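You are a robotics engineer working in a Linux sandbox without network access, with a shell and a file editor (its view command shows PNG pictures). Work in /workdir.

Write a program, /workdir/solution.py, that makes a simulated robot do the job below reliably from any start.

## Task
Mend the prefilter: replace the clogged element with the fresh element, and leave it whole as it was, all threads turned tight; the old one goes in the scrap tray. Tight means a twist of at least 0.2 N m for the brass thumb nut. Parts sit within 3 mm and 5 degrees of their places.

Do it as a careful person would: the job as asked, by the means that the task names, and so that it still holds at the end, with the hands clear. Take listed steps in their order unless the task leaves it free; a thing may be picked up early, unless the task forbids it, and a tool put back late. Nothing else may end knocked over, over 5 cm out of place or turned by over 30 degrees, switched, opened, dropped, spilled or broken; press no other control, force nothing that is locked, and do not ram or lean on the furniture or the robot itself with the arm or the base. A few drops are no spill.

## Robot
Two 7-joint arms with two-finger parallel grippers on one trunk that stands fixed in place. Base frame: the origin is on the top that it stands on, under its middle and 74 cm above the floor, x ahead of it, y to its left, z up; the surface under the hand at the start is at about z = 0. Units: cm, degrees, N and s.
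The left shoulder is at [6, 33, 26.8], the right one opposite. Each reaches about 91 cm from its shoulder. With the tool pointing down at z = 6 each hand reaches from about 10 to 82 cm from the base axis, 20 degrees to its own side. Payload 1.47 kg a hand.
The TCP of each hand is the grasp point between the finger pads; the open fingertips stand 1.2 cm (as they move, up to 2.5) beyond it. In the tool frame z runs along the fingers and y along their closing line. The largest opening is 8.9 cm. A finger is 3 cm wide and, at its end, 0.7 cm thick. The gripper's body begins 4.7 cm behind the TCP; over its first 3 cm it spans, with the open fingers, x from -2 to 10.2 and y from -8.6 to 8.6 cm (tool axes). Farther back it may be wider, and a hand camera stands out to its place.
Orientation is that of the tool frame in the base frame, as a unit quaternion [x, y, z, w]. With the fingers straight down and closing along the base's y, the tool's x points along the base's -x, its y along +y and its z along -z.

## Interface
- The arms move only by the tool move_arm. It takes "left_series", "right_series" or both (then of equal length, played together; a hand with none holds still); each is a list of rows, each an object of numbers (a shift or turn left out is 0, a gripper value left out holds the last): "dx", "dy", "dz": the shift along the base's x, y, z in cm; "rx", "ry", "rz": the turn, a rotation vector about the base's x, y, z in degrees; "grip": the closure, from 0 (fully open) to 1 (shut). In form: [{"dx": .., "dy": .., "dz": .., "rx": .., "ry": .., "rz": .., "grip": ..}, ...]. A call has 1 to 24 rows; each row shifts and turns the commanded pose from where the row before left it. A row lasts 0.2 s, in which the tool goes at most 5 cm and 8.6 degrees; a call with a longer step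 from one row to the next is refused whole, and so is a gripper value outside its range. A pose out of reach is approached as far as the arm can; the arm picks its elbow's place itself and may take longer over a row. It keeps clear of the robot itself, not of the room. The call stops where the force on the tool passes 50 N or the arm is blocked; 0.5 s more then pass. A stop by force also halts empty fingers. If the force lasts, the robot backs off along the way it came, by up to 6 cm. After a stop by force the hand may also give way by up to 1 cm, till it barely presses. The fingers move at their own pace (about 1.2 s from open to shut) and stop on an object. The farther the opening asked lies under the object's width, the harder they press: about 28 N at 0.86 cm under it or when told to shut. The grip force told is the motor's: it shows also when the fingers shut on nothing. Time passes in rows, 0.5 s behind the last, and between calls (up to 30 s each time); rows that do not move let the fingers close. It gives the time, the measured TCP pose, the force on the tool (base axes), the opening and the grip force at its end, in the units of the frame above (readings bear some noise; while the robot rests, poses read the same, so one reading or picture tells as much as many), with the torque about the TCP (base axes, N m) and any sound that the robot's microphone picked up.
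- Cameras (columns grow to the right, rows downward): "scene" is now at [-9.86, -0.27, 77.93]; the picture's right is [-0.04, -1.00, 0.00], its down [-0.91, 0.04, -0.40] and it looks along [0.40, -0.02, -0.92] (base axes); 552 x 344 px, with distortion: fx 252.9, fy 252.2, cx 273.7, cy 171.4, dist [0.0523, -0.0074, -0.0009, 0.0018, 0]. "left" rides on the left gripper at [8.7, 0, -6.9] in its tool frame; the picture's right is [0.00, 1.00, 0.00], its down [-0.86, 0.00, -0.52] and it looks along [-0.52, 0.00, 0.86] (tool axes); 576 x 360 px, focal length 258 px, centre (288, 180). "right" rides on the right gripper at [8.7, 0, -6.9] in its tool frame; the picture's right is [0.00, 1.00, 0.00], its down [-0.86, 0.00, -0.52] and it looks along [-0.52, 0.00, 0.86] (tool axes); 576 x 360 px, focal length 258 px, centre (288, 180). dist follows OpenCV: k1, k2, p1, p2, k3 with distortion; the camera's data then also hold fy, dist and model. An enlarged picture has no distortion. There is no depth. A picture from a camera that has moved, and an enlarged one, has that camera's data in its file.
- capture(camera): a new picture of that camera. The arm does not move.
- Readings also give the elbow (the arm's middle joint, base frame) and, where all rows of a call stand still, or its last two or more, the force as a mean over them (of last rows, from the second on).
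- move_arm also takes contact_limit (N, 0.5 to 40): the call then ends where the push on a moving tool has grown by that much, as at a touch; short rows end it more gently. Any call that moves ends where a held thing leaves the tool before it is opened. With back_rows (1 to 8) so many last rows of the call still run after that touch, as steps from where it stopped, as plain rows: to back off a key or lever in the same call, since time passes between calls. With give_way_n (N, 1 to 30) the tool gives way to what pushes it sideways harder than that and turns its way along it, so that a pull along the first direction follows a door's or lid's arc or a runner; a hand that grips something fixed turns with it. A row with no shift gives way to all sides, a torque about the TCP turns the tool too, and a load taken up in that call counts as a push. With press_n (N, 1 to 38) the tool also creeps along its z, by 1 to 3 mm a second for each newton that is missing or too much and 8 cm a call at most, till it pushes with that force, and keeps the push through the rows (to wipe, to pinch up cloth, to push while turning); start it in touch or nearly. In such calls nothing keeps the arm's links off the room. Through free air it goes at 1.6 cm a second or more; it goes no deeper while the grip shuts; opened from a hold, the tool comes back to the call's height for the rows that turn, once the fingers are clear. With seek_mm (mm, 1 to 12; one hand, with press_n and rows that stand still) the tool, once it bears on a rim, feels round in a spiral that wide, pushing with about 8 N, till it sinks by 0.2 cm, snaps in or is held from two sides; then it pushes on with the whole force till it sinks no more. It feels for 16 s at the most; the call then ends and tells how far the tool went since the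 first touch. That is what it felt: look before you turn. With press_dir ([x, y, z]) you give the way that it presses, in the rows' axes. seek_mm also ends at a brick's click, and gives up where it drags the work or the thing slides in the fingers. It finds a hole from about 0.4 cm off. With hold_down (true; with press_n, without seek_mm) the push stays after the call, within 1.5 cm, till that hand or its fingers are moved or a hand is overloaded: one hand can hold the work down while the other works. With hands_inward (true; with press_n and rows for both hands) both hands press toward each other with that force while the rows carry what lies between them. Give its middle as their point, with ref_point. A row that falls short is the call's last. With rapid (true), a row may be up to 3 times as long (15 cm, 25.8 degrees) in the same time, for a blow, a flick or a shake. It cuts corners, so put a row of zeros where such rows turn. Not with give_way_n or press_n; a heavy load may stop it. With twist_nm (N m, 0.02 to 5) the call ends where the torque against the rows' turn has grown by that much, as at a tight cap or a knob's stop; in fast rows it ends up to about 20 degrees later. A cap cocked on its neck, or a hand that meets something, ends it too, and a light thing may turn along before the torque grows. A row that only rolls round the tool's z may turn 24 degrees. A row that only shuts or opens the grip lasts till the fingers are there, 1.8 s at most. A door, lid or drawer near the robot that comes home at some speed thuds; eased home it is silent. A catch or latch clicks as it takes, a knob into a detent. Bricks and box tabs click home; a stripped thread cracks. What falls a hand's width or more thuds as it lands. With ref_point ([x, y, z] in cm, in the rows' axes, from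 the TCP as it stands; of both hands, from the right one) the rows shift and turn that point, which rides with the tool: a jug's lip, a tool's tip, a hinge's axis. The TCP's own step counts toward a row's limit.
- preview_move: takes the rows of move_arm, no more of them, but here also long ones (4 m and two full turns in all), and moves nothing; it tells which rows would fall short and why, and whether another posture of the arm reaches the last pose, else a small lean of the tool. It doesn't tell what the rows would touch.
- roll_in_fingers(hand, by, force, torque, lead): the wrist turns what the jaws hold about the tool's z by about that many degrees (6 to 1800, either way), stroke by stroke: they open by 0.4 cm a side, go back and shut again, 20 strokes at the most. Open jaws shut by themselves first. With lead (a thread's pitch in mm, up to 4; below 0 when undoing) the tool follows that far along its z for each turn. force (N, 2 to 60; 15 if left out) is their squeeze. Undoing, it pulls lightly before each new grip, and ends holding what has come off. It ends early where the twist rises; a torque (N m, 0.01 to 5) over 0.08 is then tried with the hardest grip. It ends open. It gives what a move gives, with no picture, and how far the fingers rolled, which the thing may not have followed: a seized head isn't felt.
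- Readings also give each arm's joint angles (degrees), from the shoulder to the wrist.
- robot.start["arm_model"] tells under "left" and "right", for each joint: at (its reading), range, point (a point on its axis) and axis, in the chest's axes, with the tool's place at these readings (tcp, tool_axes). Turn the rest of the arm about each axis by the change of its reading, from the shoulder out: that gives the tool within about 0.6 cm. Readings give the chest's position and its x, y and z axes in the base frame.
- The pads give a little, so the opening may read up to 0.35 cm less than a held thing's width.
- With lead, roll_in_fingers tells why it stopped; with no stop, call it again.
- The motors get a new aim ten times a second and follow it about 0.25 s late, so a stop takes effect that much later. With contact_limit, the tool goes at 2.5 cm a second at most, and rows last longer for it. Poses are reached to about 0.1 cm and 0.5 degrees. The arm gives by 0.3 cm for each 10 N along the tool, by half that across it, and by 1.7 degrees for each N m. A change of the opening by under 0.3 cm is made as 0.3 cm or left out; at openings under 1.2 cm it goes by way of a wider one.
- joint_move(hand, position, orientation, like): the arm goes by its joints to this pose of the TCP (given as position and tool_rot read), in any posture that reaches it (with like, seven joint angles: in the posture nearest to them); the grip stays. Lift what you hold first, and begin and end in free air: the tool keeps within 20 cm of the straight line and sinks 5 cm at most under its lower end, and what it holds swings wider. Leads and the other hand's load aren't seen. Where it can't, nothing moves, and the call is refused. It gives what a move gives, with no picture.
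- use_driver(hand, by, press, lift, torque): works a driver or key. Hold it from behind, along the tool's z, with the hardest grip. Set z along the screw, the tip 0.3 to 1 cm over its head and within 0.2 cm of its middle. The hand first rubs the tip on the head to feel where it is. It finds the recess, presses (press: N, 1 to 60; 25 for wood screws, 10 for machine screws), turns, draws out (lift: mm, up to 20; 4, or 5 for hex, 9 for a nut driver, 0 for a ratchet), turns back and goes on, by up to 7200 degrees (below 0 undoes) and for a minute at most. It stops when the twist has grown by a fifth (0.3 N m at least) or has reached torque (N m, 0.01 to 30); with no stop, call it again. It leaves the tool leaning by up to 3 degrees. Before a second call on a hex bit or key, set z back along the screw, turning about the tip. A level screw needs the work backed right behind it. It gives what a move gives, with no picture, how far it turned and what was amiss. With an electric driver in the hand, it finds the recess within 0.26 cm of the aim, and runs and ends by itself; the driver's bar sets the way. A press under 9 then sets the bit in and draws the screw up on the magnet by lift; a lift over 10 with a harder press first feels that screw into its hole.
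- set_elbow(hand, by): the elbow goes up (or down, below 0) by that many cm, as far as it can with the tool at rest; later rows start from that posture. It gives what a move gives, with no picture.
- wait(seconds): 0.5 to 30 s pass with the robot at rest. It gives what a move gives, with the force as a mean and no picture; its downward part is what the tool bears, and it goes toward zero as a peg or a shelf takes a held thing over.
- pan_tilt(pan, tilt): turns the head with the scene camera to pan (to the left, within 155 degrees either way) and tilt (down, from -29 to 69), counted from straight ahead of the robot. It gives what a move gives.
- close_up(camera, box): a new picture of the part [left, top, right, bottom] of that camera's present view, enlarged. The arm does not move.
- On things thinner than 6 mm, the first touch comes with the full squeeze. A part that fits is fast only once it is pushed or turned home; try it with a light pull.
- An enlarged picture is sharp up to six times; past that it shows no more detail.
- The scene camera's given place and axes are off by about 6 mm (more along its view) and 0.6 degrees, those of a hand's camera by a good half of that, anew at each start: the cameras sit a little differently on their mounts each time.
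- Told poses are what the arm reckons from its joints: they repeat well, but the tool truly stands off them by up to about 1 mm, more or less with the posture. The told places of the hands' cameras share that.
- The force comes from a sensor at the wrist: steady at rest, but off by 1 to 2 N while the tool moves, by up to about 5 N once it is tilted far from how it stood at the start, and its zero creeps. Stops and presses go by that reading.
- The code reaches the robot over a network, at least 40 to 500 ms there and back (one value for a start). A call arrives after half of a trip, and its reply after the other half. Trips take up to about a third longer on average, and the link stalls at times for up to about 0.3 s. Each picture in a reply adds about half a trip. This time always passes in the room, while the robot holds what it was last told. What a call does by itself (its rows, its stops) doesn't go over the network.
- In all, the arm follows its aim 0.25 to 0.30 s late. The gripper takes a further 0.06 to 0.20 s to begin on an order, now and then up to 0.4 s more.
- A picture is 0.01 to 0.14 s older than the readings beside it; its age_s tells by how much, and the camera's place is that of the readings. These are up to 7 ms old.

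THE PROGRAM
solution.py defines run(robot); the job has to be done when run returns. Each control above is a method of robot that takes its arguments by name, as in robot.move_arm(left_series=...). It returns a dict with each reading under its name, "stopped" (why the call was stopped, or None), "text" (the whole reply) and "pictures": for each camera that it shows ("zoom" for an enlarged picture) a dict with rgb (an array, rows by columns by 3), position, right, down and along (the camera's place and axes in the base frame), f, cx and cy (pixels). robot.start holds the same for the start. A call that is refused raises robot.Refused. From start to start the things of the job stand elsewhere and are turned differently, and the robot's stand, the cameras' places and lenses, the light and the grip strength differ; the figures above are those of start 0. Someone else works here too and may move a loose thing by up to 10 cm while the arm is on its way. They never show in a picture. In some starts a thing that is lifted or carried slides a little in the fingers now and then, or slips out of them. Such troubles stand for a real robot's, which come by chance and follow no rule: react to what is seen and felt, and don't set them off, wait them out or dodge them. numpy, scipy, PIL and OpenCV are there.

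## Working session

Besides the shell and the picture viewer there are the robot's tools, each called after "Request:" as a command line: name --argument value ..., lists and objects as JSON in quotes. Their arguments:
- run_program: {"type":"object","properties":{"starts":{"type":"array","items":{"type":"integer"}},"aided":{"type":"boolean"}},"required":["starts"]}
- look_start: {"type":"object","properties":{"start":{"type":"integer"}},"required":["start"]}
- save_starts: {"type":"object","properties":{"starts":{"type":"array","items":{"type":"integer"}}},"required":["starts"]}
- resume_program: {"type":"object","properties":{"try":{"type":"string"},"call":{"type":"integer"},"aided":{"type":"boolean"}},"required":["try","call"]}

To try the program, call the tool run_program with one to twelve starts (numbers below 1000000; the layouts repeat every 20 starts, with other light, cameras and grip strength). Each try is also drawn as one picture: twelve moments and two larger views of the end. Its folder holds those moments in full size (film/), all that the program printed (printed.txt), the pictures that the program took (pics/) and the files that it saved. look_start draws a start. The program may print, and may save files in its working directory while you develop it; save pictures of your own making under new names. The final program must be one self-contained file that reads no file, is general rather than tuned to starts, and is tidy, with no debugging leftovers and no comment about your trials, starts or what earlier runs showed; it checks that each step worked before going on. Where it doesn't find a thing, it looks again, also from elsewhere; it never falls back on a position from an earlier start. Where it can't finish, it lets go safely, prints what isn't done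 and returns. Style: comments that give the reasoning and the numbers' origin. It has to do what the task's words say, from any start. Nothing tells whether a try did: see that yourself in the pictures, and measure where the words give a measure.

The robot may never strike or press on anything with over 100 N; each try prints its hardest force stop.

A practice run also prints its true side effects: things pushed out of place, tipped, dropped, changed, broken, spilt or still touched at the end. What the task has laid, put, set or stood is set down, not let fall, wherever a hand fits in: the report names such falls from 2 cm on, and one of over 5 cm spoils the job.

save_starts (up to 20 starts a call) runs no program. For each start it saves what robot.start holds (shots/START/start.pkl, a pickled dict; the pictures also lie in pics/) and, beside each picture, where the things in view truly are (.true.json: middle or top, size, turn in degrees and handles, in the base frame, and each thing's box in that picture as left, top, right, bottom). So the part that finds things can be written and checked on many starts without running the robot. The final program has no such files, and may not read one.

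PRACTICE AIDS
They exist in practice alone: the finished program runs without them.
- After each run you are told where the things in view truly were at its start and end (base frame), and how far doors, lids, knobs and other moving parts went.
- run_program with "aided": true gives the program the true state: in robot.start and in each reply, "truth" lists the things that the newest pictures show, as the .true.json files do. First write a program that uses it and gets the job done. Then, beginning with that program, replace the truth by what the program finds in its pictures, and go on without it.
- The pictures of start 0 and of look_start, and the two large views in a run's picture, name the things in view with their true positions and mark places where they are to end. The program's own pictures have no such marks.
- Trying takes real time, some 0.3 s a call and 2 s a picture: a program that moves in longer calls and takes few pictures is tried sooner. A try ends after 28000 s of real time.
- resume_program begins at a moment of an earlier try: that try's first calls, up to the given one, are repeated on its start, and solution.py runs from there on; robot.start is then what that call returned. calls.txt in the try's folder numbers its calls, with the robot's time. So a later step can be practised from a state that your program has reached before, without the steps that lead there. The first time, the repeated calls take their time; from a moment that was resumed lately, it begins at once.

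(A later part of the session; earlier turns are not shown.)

Request:
run_program --starts '[354,343,360,361,362,364,365,367,368,369]' --aided true

```text
start 354: the program ran to its end; ended at 1370 s after 673 calls; force stops 0; side effects: none; picture: runs/065_start354/film.png
truly, at the start (base frame, cm): fresh element middle [13.0, 13.1, 2.5], turned 52.0 degrees; filter cover middle [26.5, 10.2, 7.7], turned -135.0 degrees; brass thumb nut middle [29.9, 13.6, 12.3], turned -135.0 degrees; brass thumb nut middle [23.1, 6.9, 12.3], turned -135.0 degrees; clogged element middle [26.5, 10.2, 6.5], turned -135.0 degrees; scrap top [17.3, -11.7, 0.4], turned -135.0 degrees; leaflet middle [64.6, 16.9, 13.3], turned -123.0 degrees
truly, at the end (base frame, cm): fresh element middle [26.6, 10.3, 6.5], turned 47.0 degrees; filter cover middle [26.4, 10.3, 7.7], turned -135.0 degrees; brass thumb nut middle [29.9, 13.6, 12.3], turned 19.0 degrees; brass thumb nut middle [23.1, 6.9, 12.3], turned -26.0 degrees; clogged element middle [17.5, -11.5, 2.9], turned -35.0 degrees; scrap top [17.3, -11.7, 0.4], turned -135.0 degrees; scrap tray middle [17.3, -11.7, 1.1], turned -135.0 degrees
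The filter is mended.

start 343: the program ran to its end; ended at 2573 s after 1348 calls; force stops 0; side effects: none; picture: runs/065_start343/film.png
truly, at the start (base frame, cm): fresh element middle [32.2, 0.4, 2.5], turned -172.0 degrees; filter cover middle [26.5, 10.2, 7.7], turned -135.0 degrees; brass thumb nut middle [29.9, 13.6, 12.3], turned -135.0 degrees; brass thumb nut middle [23.1, 6.9, 12.3], turned -135.0 degrees; clogged element middle [26.5, 10.2, 6.5], turned -135.0 degrees; scrap top [17.3, -11.7, 0.4], turned -135.0 degrees; leaflet middle [55.4, 2.8, 13.3], turned -135.0 degrees; scrap tray middle [17.3, -11.7, 1.1], turned -135.0 degrees
truly, at the end (base frame, cm): fresh element middle [26.5, 10.3, 6.5], turned -92.0 degrees; filter cover middle [26.5, 10.2, 7.7], turned -135.0 degrees; brass thumb nut middle [29.9, 13.6, 12.3], turned -109.0 degrees; brass thumb nut middle [23.1, 6.9, 12.3], turned 117.0 degrees; clogged element middle [16.9, -12.2, 2.9], turned -67.0 degrees; scrap top [16.2, -12.6, 0.4], turned -144.0 degrees; scrap tray middle [16.2, -12.6, 1.1], turned -144.0 degrees
The filter is mended.

start 360: the program ran to its end; ended at 2133 s after 1011 calls; force stops 0; side effects: none; picture: runs/065_start360/film.png
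truly, at the start (base frame, cm): fresh element middle [31.3, 3.0, 2.5], turned 113.0 degrees; filter cover middle [26.5, 10.2, 7.7], turned -135.0 degrees; brass thumb nut middle [29.9, 13.6, 12.3], turned -135.0 degrees; brass thumb nut middle [23.1, 6.9, 12.3], turned -135.0 degrees; clogged element middle [26.5, 10.2, 6.5], turned -135.0 degrees; scrap top [17.3, -11.7, 0.4], turned -135.0 degrees; scrap tray middle [17.3, -11.7, 1.1], turned -135.0 degrees; leaflet middle [65.2, 19.3, 13.3], turned -156.0 degrees
truly, at the end (base frame, cm): fresh element middle [26.5, 10.3, 6.5], turned -142.0 degrees; filter cover middle [26.5, 10.3, 7.7], turned -136.0 degrees; brass thumb nut middle [29.9, 13.6, 12.3], turned -138.0 degrees; brass thumb nut middle [23.1, 6.9, 12.3], turned 82.0 degrees; clogged element middle [17.5, -11.6, 2.9], turned -60.0 degrees; scrap top [17.3, -11.6, 0.4], turned -135.0 degrees; scrap tray middle [17.3, -11.6, 1.1], turned -135.0 degrees
The filter is mended.

start 361: the program ran to its end; ended at 1258 s after 754 calls; force stops 0; side effects: sf scrap was pushed out of place; sf scrap was dropped, not set down; picture: runs/065_start361/film.png
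truly, at the start (base frame, cm): fresh element middle [19.2, 19.4, 2.5], turned 123.0 degrees; filter cover middle [26.5, 10.2, 7.7], turned -135.0 degrees; brass thumb nut middle [29.9, 13.6, 12.3], turned -135.0 degrees; brass thumb nut middle [23.1, 6.9, 12.3], turned -135.0 degrees; clogged element middle [26.5, 10.2, 6.5], turned -135.0 degrees; scrap top [17.3, -11.7, 0.4], turned -135.0 degrees; leaflet middle [66.2, 17.5, 13.3], turned -120.0 degrees; scrap tray middle [17.3, -11.7, 1.1], turned -135.0 degrees
truly, at the end (base frame, cm): fresh element middle [26.5, 10.2, 6.5], turned -157.0 degrees; filter cover middle [26.5, 10.3, 7.7], turned -135.0 degrees; brass thumb nut middle [29.9, 13.6, 12.3], turned -61.0 degrees; brass thumb nut middle [23.1, 6.9, 12.3], turned -52.0 degrees; clogged element middle [22.5, 27.4, 2.0], turned -18.0 degrees; scrap top [22.6, 28.1, 0.4], turned -120.0 degrees
The filter is mended.

start 362: the program ran to its end; ended at 1426 s after 768 calls; force stops 0; side effects: none; picture: runs/065_start362/film.png
truly, at the start (base frame, cm): fresh element middle [17.3, 5.1, 2.5], turned 15.0 degrees; filter cover middle [26.5, 10.2, 7.7], turned -135.0 degrees; brass thumb nut middle [29.9, 13.6, 12.3], turned -135.0 degrees; brass thumb nut middle [23.1, 6.9, 12.3], turned -135.0 degrees; clogged element middle [26.5, 10.2, 6.5], turned -135.0 degrees; scrap top [17.3, -11.7, 0.4], turned -135.0 degrees; leaflet middle [56.8, 7.0, 13.3], turned -145.0 degrees; scrap tray middle [17.3, -11.7, 1.1], turned -135.0 degrees
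truly, at the end (base frame, cm): fresh element middle [26.6, 10.3, 6.5], turned -97.0 degrees; filter cover middle [26.5, 10.3, 7.7], turned -135.0 degrees; brass thumb nut middle [29.9, 13.6, 12.3], turned 172.0 degrees; brass thumb nut middle [23.1, 6.9, 12.3], turned 5.0 degrees; clogged element middle [17.5, -11.6, 2.9], turned -68.0 degrees; scrap top [17.3, -11.6, 0.4], turned -135.0 degrees; scrap tray middle [17.3, -11.6, 1.1], turned -135.0 degrees
The filter is mended.

start 364: the program ran to its end; ended at 1768 s after 862 calls; force stops 0; side effects: sf nut was dropped, not set down; sf nut was dropped, not set down; sf cover was dropped, not set down; picture: runs/065_start364/film.png
truly, at the start (base frame, cm): fresh element middle [17.1, 0.8, 2.5], turned 151.0 degrees; filter cover middle [26.5, 10.2, 7.7], turned -135.0 degrees; brass thumb nut middle [29.9, 13.6, 12.3], turned -135.0 degrees; brass thumb nut middle [23.1, 6.9, 12.3], turned -135.0 degrees; clogged element middle [26.5, 10.2, 6.5], turned -135.0 degrees; scrap top [17.3, -11.7, 0.4], turned -135.0 degrees; leaflet middle [61.3, 20.1, 13.3], turned -121.0 degrees
truly, at the end (base frame, cm): fresh element middle [26.5, 10.2, 6.5], turned 119.0 degrees; filter cover middle [26.4, 10.2, 7.7], turned -135.0 degrees; brass thumb nut middle [29.9, 13.6, 12.3], turned 72.0 degrees; brass thumb nut middle [23.1, 6.9, 12.3], turned -52.0 degrees; clogged element middle [17.5, -11.5, 2.9], turned -54.0 degrees; scrap top [17.3, -11.6, 0.4], turned -135.0 degrees; scrap tray middle [17.3, -11.6, 1.1], turned -135.0 degrees
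The filter is mended.

start 365: the program ran to its end; ended at 1761 s after 878 calls; force stops 0; side effects: none; picture: runs/065_start365/film.png
truly, at the start (base frame, cm): fresh element middle [35.4, 1.6, 2.5], turned 132.0 degrees; filter cover middle [33.6, 17.3, 7.7], turned -135.0 degrees; brass thumb nut middle [37.0, 20.7, 12.3], turned -135.0 degrees; brass thumb nut middle [30.2, 13.9, 12.3], turned -135.0 degrees; clogged element middle [33.6, 17.3, 6.5], turned -135.0 degrees; scrap top [24.4, -4.6, 0.4], turned -135.0 degrees; leaflet middle [59.5, 5.9, 13.3], turned -134.0 degrees; scrap tray middle [24.4, -4.6, 1.1], turned -135.0 degrees
truly, at the end (base frame, cm): filter cover middle [33.5, 17.3, 7.7], turned 44.0 degrees; brass thumb nut middle [37.0, 20.7, 12.3], turned -119.0 degrees; brass thumb nut middle [30.2, 13.9, 12.3], turned -100.0 degrees; clogged element middle [22.6, -3.1, 2.9], turned -55.0 degrees; scrap top [22.5, -3.0, 0.4], turned -135.0 degrees; scrap tray middle [22.5, -3.0, 1.1], turned -135.0 degrees
The filter is mended.

start 367: the program ran to its end; ended at 643 s after 400 calls; force stops 0; side effects: sf nut on the floor; picture: runs/065_start367/film.png
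truly, at the start (base frame, cm): fresh element middle [16.4, 9.5, 2.5], turned 180.0 degrees; filter cover middle [26.5, 10.2, 7.7], turned -135.0 degrees; brass thumb nut middle [29.9, 13.6, 12.3], turned -135.0 degrees; brass thumb nut middle [23.1, 6.9, 12.3], turned -135.0 degrees; clogged element middle [26.5, 10.2, 6.5], turned -135.0 degrees; scrap top [15.9, -4.9, 0.4], turned -132.0 degrees; leaflet middle [58.0, 6.0, 13.3], turned -138.0 degrees; scrap tray middle [15.9, -4.9, 1.1], turned -132.0 degrees
truly, at the end (base frame, cm): fresh element middle [16.4, 9.5, 2.5], turned 180.0 degrees; filter cover middle [26.5, 10.2, 7.7], turned -135.0 degrees; brass thumb nut middle [29.9, 13.6, 12.3], turned -135.0 degrees; clogged element middle [26.5, 10.2, 6.5], turned -135.0 degrees; scrap top [15.9, -4.9, 0.4], turned -132.0 degrees; scrap tray middle [15.9, -4.9, 1.1], turned -132.0 degrees
Not done: take the first nut off; take the second nut off; take the cover off; put the clogged element in the

start 368: the program ran to its end; ended at 1378 s after 752 calls; force stops 0; side effects: none; picture: runs/065_start368/film.png
truly, at the start (base frame, cm): fresh element middle [31.4, -1.1, 2.5], turned -61.0 degrees; filter cover middle [30.1, 13.8, 7.7], turned -135.0 degrees; brass thumb nut middle [33.4, 17.2, 12.3], turned -135.0 degrees; brass thumb nut middle [26.7, 10.4, 12.3], turned -135.0 degrees; clogged element middle [30.1, 13.8, 6.5], turned -135.0 degrees; scrap top [20.9, -8.1, 0.4], turned -135.0 degrees; leaflet middle [60.7, 11.5, 13.3], turned -144.0 degrees; scrap tray middle [20.9, -8.1, 1.1], turned -135.0 degrees
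truly, at the end (base frame, cm): fresh element middle [30.1, 13.8, 6.5], turned -64.0 degrees; filter cover middle [30.2, 13.8, 7.7], turned -135.0 degrees; brass thumb nut middle [33.4, 17.2, 12.3], turned -74.0 degrees; brass thumb nut middle [26.7, 10.4, 12.3], turned -51.0 degrees; clogged element middle [20.9, -8.0, 2.0], turned -136.0 degrees; scrap top [20.9, -8.2, 0.4], turned -135.0 degrees; scrap tray middle [20.9, -8.2, 1.1], turned -135.0 degrees
The filter is mended.

start 369: the program ran to its end; ended at 2095 s after 1102 calls; force stops 0; side effects: none; picture: runs/065_start369/film.png
truly, at the start (base frame, cm): fresh element middle [27.4, -4.0, 2.5], turned -52.0 degrees; filter cover middle [26.5, 10.2, 7.7], turned -135.0 degrees; brass thumb nut middle [29.9, 13.6, 12.3], turned -135.0 degrees; brass thumb nut middle [23.1, 6.9, 12.3], turned -135.0 degrees; clogged element middle [26.5, 10.2, 6.5], turned -135.0 degrees; scrap top [17.3, -11.7, 0.4], turned -135.0 degrees; leaflet middle [64.6, 17.2, 13.3], turned -125.0 degrees; scrap tray middle [17.3, -11.7, 1.1], turned -135.0 degrees
truly, at the end (base frame, cm): fresh element middle [26.6, 10.3, 6.5], turned -4.0 degrees; filter cover middle [26.5, 10.2, 7.7], turned -135.0 degrees; brass thumb nut middle [29.9, 13.6, 12.3], turned -108.0 degrees; brass thumb nut middle [23.1, 6.9, 12.3], turned -179.0 degrees; clogged element middle [17.3, -11.3, 2.9], turned -58.0 degrees; scrap top [17.3, -11.4, 0.4], turned -136.0 degrees; scrap tray middle [17.3, -11.4, 1.1], turned -136.0 degrees
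The filter is mended.
```

```bash
cd /workdir && ls && python3 sm.py 065 2500 | head -150
```

```text
__pycache__
build.sh
cs.py
dev
ds.pkl
ds.py
dz.pkl
dz.py
dzmap.py
dzreal.py
dzrun.py
dzshow.py
e1.py
e2.py
ed.py
ev.pkl
ev.py
ev2.py
final.py
fl.sh
lg.sh
mont.py
off.py
old
ortho.py
pics
runs
shots
show.py
sm.py
solution.py
start0
t1.py
t10.py
t11.py
t12.py
t13.py
t14.py
t15.py
t16.py
t17.py
t18.py
t19.py
t2.py
t20.py
t21.py
t22.py
t23.py
t24.py
t25.py
t26.py
t3.py
t4.py
t40.py
t41.py
t42.py
t43.py
t44.py
t45.py
t46.py
t47.py
t48.py
t49.py
t5.py
t6.py
t7.py
t8.py
t9.py
tab.py
unused.py
== 065_start343 1348 2572.9 The filter is mended.
||p | p | G p | G p ex+23 | ex+26 G 
  225 DROP(29,5,20) ex-1!(27,11,6.5,t0) ex-6!(25,5,8.6,t12) ex-10!(26,9,6.7,t0) ex+15t89 g p ex+23t89 g90 p ex+31 G i i i ex+21 | ex+31 G 
  405 DROP(26,10,24) ex-3!(29,15,9.7,t30) ex-5!(27,10,12.1,t0) ex-10!(22,7,1.5,t90) ex+23t180 g ex+20t130 ex+20t130 g40 p ex+20 ex+17t89 g90 <540  (14.21 -6.98 38.81) (72.80 56.10 -1.90 71.80 -52.00 82.10 130.3> <541  (14.49 -6.29 36.90) (72.80 60.10 -2.20 70.00 -52.00 80.60 132.0> p <542  (14.40 -6.30 36.89) (72.90 60.00 -2.20 70.20 -52.00 80.60 132.1> <543  (12.70 -5.70 36.68) (76.50 60.40 -1.30 64.30 -49.90 87.00 130.1> <544  (12.19 -6.90 39.60) (77.00 54.40 -1.60 65.50 -49.50 90.20 126.4> ex+33 G i | ex+30 G 
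  607 DROP(23,7,18) ex-100!(23,7,0.9,t0) ex-100!(23,7,11.3,t0) ex+27t180 g77 <660  (14.41 -6.32 36.89) (73.00 60.10 -1.60 67.80 -54.50 87.00 132.2> <661  (14.61 -5.60 34.70) (73.00 64.40 -1.90 65.40 -54.30 85.80 133.6> p <662  (14.48 -5.59 34.80) (73.10 64.30 -1.90 65.60 -54.30 85.80 133.7> <663  (12.59 -4.91 33.88) (76.90 66.10 -1.20 57.90 -52.20 92.40 131.2> <664  (12.10 -6.01 37.70) (77.50 58.50 -1.70 60.70 -52.00 95.30 127.3> ex+22t90 g p ex+24t90 g90 <713  (14.79 -7.19 38.81) (71.80 56.00 -2.80 78.90 -61.40 68.00 130.0> p <714  (14.81 -7.29 38.91) (71.70 55.90 -2.80 79.20 -61.50 67.90 130.1> ex+31 G ex-100!(46,18,0.9,t0) ex+20t90 g p ex+21t90 g <817 stopped in row 8 (right hand): the held thing left the tool; the> ex+30t180 ex+30t180 g77 ex-100!(25,23,0.9,t0) ex+29t180 <902 right hand out of reach, approached as far as the arm can: row 4> <903 right hand out of reach, approached as far as the arm can: row 1> <904 right hand out of reach, approached as  ...... row 1> <908 right hand out of reach, approached as far as the arm can: row 1> <909 right hand out of reach, approached as far as the arm can: row 1> g pL ex+30t180 g77 <973  (14.30 -7.50 39.70) (72.40 54.20 -1.50 79.00 -64.70 73.60 130.6> <974  (14.49 -6.60 37.70) (72.50 58.40 -1.90 77.00 -65.00 72.40 132.6> p <975  (14.49 -6.60 37.70) (72.50 58.40 -1.90 77.00 -65.00 72.40 132.6> <976  (12.41 -6.50 38.69) (76.40 56.30 -0.30 76.10 -62.50 77.60 131.8> ex+23t90 g ex+20t90 ex+19t90 g p ex+21t90 g p ex+23t90 g90 <1111  (15.11 -7.60 39.40) (70.50 54.90 -0.50 74.80 -52.40 82.60 132.9> <1112  (15.30 -6.79 37.50) (70.50 58.80 -0.90 73.00 -52.40 81.10 134.4> p <1113  (15.30 -6.79 37.50) (70.50 58.80 -0.90 73.00 -52.40 81.10 134.4> <1114  (13.60 -6.20 37.40) (74.20 59.10 0.10 67.40 -50.20 87.40 132.50> ex+31 G i | ex+33 G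 i ||ex+24 |
== 065_start354  673 1369.5 The filter is mended.
||p | p | G 
  143 DROP(31,-3,24) ex+31 G p | G 
  186 DROP(22,-4,26) ex+28 ex+28 G p ex+22 | ex+30 G i ex+22 | ex+32 G i | ex+32 G i | ex+30 G 
  408 DROP(30,18,18) ex-100!(30,18,0.9,t0) ex-26!(30,14,11.7,t50) ex+29!(35,22,1.0,t180) g77 p ex+21t90 g p ex+22t90 g90 p ex+33 G i ||ex+23 |
== 065_start360 1011 2133.2 The filter is mended.
||
  77 DROP(28,-4,18) ex-100!(28,-4,0.9,t0) ex+26t180 [108 something is in the fingers' way] ex+26t180 [133 something is in the fingers' way] ex+16t180 ex+29t180 g pL | p | G 
  255 DROP(26,10,24) ex+22!(26,10,7.6,t0) g p | G p ex+22!(17,-12,2.8,t0) | ex+28!(31,3,2.5,t0) G i ex+23!(26,10,6.5,t0) | ex+32!(37,-7,3.6,t-1) [377 the cover is no longer where it was seen] ex+23!(26,10,6.5,t0) ex-26!(41,-5,3.8,t181) ex+18!(48,-5,2.4,t91) g p ex+17!(37,-6,2.4,t88) g90 p ex+33!(37,-9,3.6,t2) G i | ex+29!(35,24,1.0,t180) g77 p ex+21t90 g p ex+21t90 g90 p ex+31 G i | ex+32 G 
  662 DROP(30,15,18) ex-100!(30,15,0.9,t0) ex-28!(30,14,11.8,t50) ex+29!(27,38,0.8,t178) g pL ex+30t180 g77 p ex+21t90 g90 p ex+31 g p ex+32 G i ||ex+23 |
== 065_start361  754 1258.4 The filter is mended.
||p | p | G p | G 
  164 DROP(22,-5,26) ex+11t89 ex+16t89 g ex-100!(23,26,2.5,t0) ex+22t89 g p ex+23t89 | ex+26 G 
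  304 DROP(26,10,19) ex-17!(30,12,7.7,t0) ex-12!(26,9,6.6,t0) ex+25t89 g ex+31 ex+31 G i ex+21 | ex+32 G 
  426 DROP(31,-3,24) ex+31 G p ex+21 ex+31 G i | ex+29 G i | ex+30 G i ||ex+24t89 |
== 065_start362  768 1425.7 The filter is mended.
||p | p | G 
  145 DROP(28,6,24) ex-5!(24,8,9.9,t31) ex-13!(21,7,4.2,t130) ex-9!(20,7,5.1,t57) ex+23!(33,-10,3.7,t179) g p | G p ex+21 | ex+26 G 
  283 DROP(17,5,20) ex+29 G i ex+22 | ex+23t180 g77 p ex+20t90 g90 p ex+31 G i | ex+31 G i i i i | ex+31 G 
  526 DROP(30,26,18) ex-100!(30,26,0.9,t0) exL+28!(50,36,1.0,t0) g pL ex+28t180 g77 <602  (13.80 -6.70 38.40) (73.90 56.90 -2.00 79.80 -65.20 72.00 133.9> p <603  (13.80 -6.70 38.40) (73.90 56.90 -2.00 79.80 -65.20 72.00 133.9> <604  (11.80 -6.70 39.52) (77.70 54.70 -0.30 79.20 -62.70 77.10 133.1> ex+32 ex+31 G i ||ex+21 |
== 065_start364  862 1768.0 The filter is mended.
||
  76 DROP(37,18,18) ex-100!(37,18,0.9,t0) exL+30t180 g pL | 
  167 DROP(28,24,18) ex+26!(24,22,0.3,t1 e0.6 t180) ex+30t180 g77 p | G p | G p ex+22 | ex+31 G i i i ex+21 | ex+34 G 
  333 DROP(27,10,24) ex-2!(30,15,9.9,t30) ex-4!(27,10,7.9,t-2) ex-6!(26,11,7.8,t0) ex+30 G p ex+21 ex+31 G i i i | ex+30t180 g77 p ex+20t90 g p ex+22t90 g90 p ex+32 G i | ex+28t50 g50 ex-100!(44,-5,0.9,t0) ex+25t90 g p ex+19t90 g90 p ex+32 G i ||ex+23 |
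== 065_start365  878 1761.2 The filter is mended.
||
  76 DROP(21,9,18) ex+17!(22,13,0.6,t50 e0.4 t180) ex+29t180 g77 p | p | G p | G 
  189 DROP(33,17,20) ex+25 g p ex+23 | ex+29 G i ex+22 | ex+23 G 
  291 DROP(47,16,24) ex-23!(51,15,3.8,t96) ex+18t90 g pL ex+21 ex+18t90 g p ex+26t90 g90 p ex+38 G ex-27!(33,-15,3.9,t56) ex+18t90 g p ex+22 ex+28t90 g90 p ex+38 G i ex+24 | ex+24t90 g90 p ex+33 G i i i i | ex+23 G i ||ex+22 ex+23 |
== 065_start367  400  642.9 Not done: take the first nut off; take the second nut off; take the co
||
  75 DROP(29,-7,18) ex-100!(29,-7,0.9,t0) [178 the first nut is not in sight] ex-100!(29,-7,0.9,t0) [288 the first nut is not in sight] ex-100!(29,-7,0.9,t0) [394 the first nut is not in sight]
== 065_start368  752 1377.6 The filter is mended.
||p | p | G 
  139 DROP(40,20,24) ex-11!(35,18,3.7,t62) ex+17t90 g pL | G 
  218 DROP(27,4,24) ex+22t89 ex+22t89 g p ex+23t89 | ex+29 G i ex+21 | ex+23t90 g90 p ex+32 G i | ex+32 G i | ex+32 [443 the second nut is no longer where it was seen] ex-100!(28,27,0.9,t0) ex+32 g 
  496 DROP(30,28,18) ex-100!(30,28,0.9,t0) ex+28t180 g p ex+30!(14,11,0.8,t183) g77 p+0.6 ex+33 ex+32 G i ||ex+23t89 |
== 065_start369 1102 2094.7 The filter is mended.
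||
  78 DROP(26,5,18) ex-28!(28,6,1.4,t61) ex-30!(24,7,12.4,t50) ex+29t180 g77 p | p | G p+1.0 | G p ex+22 | ex-100!(28,-4,2.5,t0) ex+25t89 [264 something is in the fingers' way] ex+24t89 [290 something is in the fingers' way] ex+25t89 g 
  321 DROP(27,-8,18) ex+25t90 [341 something is in the fingers' way] ex+24t89 g p ex+23t89 g p ex+26t89 g90 p ex+29 G i ex+22 | ex+30 G 
  488 DROP(41,18,24) ex-15!(41,12,3.5,t177 e2.2 t89) ex+15t89 <519  (22.62 -11.80 39.49) (48.70 54.90 17.20 43.10 -19.70 108.00 -13> <520  (23.52 -12.21 38.82) (46.60 56.50 17.10 56.20 -20.00 94.00 -10.> <521  (23.52 -12.21 38.82) (46.70 56.50 17.10 56.20 -20.00 94.00 -10.> <522  (24.10 -13.39 39.99) (44.00 54.00 17.00 69.30 -20.50 83.90 -9.1> <523  (24.10 -13.39 39.99) (44.00 54.00 17.00 69.20 -20.50 83.90 -9.1> g p ex+21 ex+16t90 <557  (20.88 -9.29 36.79) (57.80 60.10 0.50 31.90 4.40 105.10 16.70)> g90 p ex+32 G i | ex+20t90 ex+16t90 g90 <637 stopped in row 4 (right hand): the held thing left the tool; the> ex+30!(41,9,0.9,t181) ex+26!(41,9,0.9,t180) g77 p ex+20t90 [693 something is in the fingers' way] <695  (18.68 -8.99 38.98) (61.40 55.60 3.20 50.90 -17.90 102.80 -27.8> <696  (18.68 -8.99 38.98) (61.40 55.60 3.30 50.90 -17.90 102.80 -27.8> <697  (18.52 -7.50 35.61) (64.00 62.70 -1.10 22.40 -17.40 123.00 -35.> <697 right hand out of reach, approached as far as the arm can: row 4> <698  (18.70 -7.21 34.51) (64.30 64.80 -2.30 18.00 -16.90 125.10 -36.> <698 right hand out of reach, approached as far as the arm can: row 1> <699  (18.60 -7.30 35.01) (64.40 63.80 -2.30 19.00 -16.90 125.20 -36.> <699 right hand out of reach, approached as far as the arm can: row 1> ex+19t90 [716 something is in the hand's way] <720  (18.01 -7.80 37.10) (62.60 59.70 11.00 24.10 -28.50 124.50 -36.> <720 right hand out of reach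, approached as far as the arm can: row 5> <721  (17.90 -7.59 36.80) (62.90 60.40 10.70 22.30 -28.60 125.20 -37.> <721 right hand out of reach, approached as far as the arm can: row 1> <722  (17.80 -7.79 37.42) (63.30 59.20 8.20 24.10 -26.50 124.60 -37.2> <722 right hand out of reach, approached as far as the arm can: row 1> ex+20t90 g pL ex+25t90 g p ex+18t90 g90 p ex+31 G i | ex+30 G [909 the fingers missed the second nut] ex-100!(28,26,0.9,t0) ex+30 g p ex+29 G i ||ex+21 |
```

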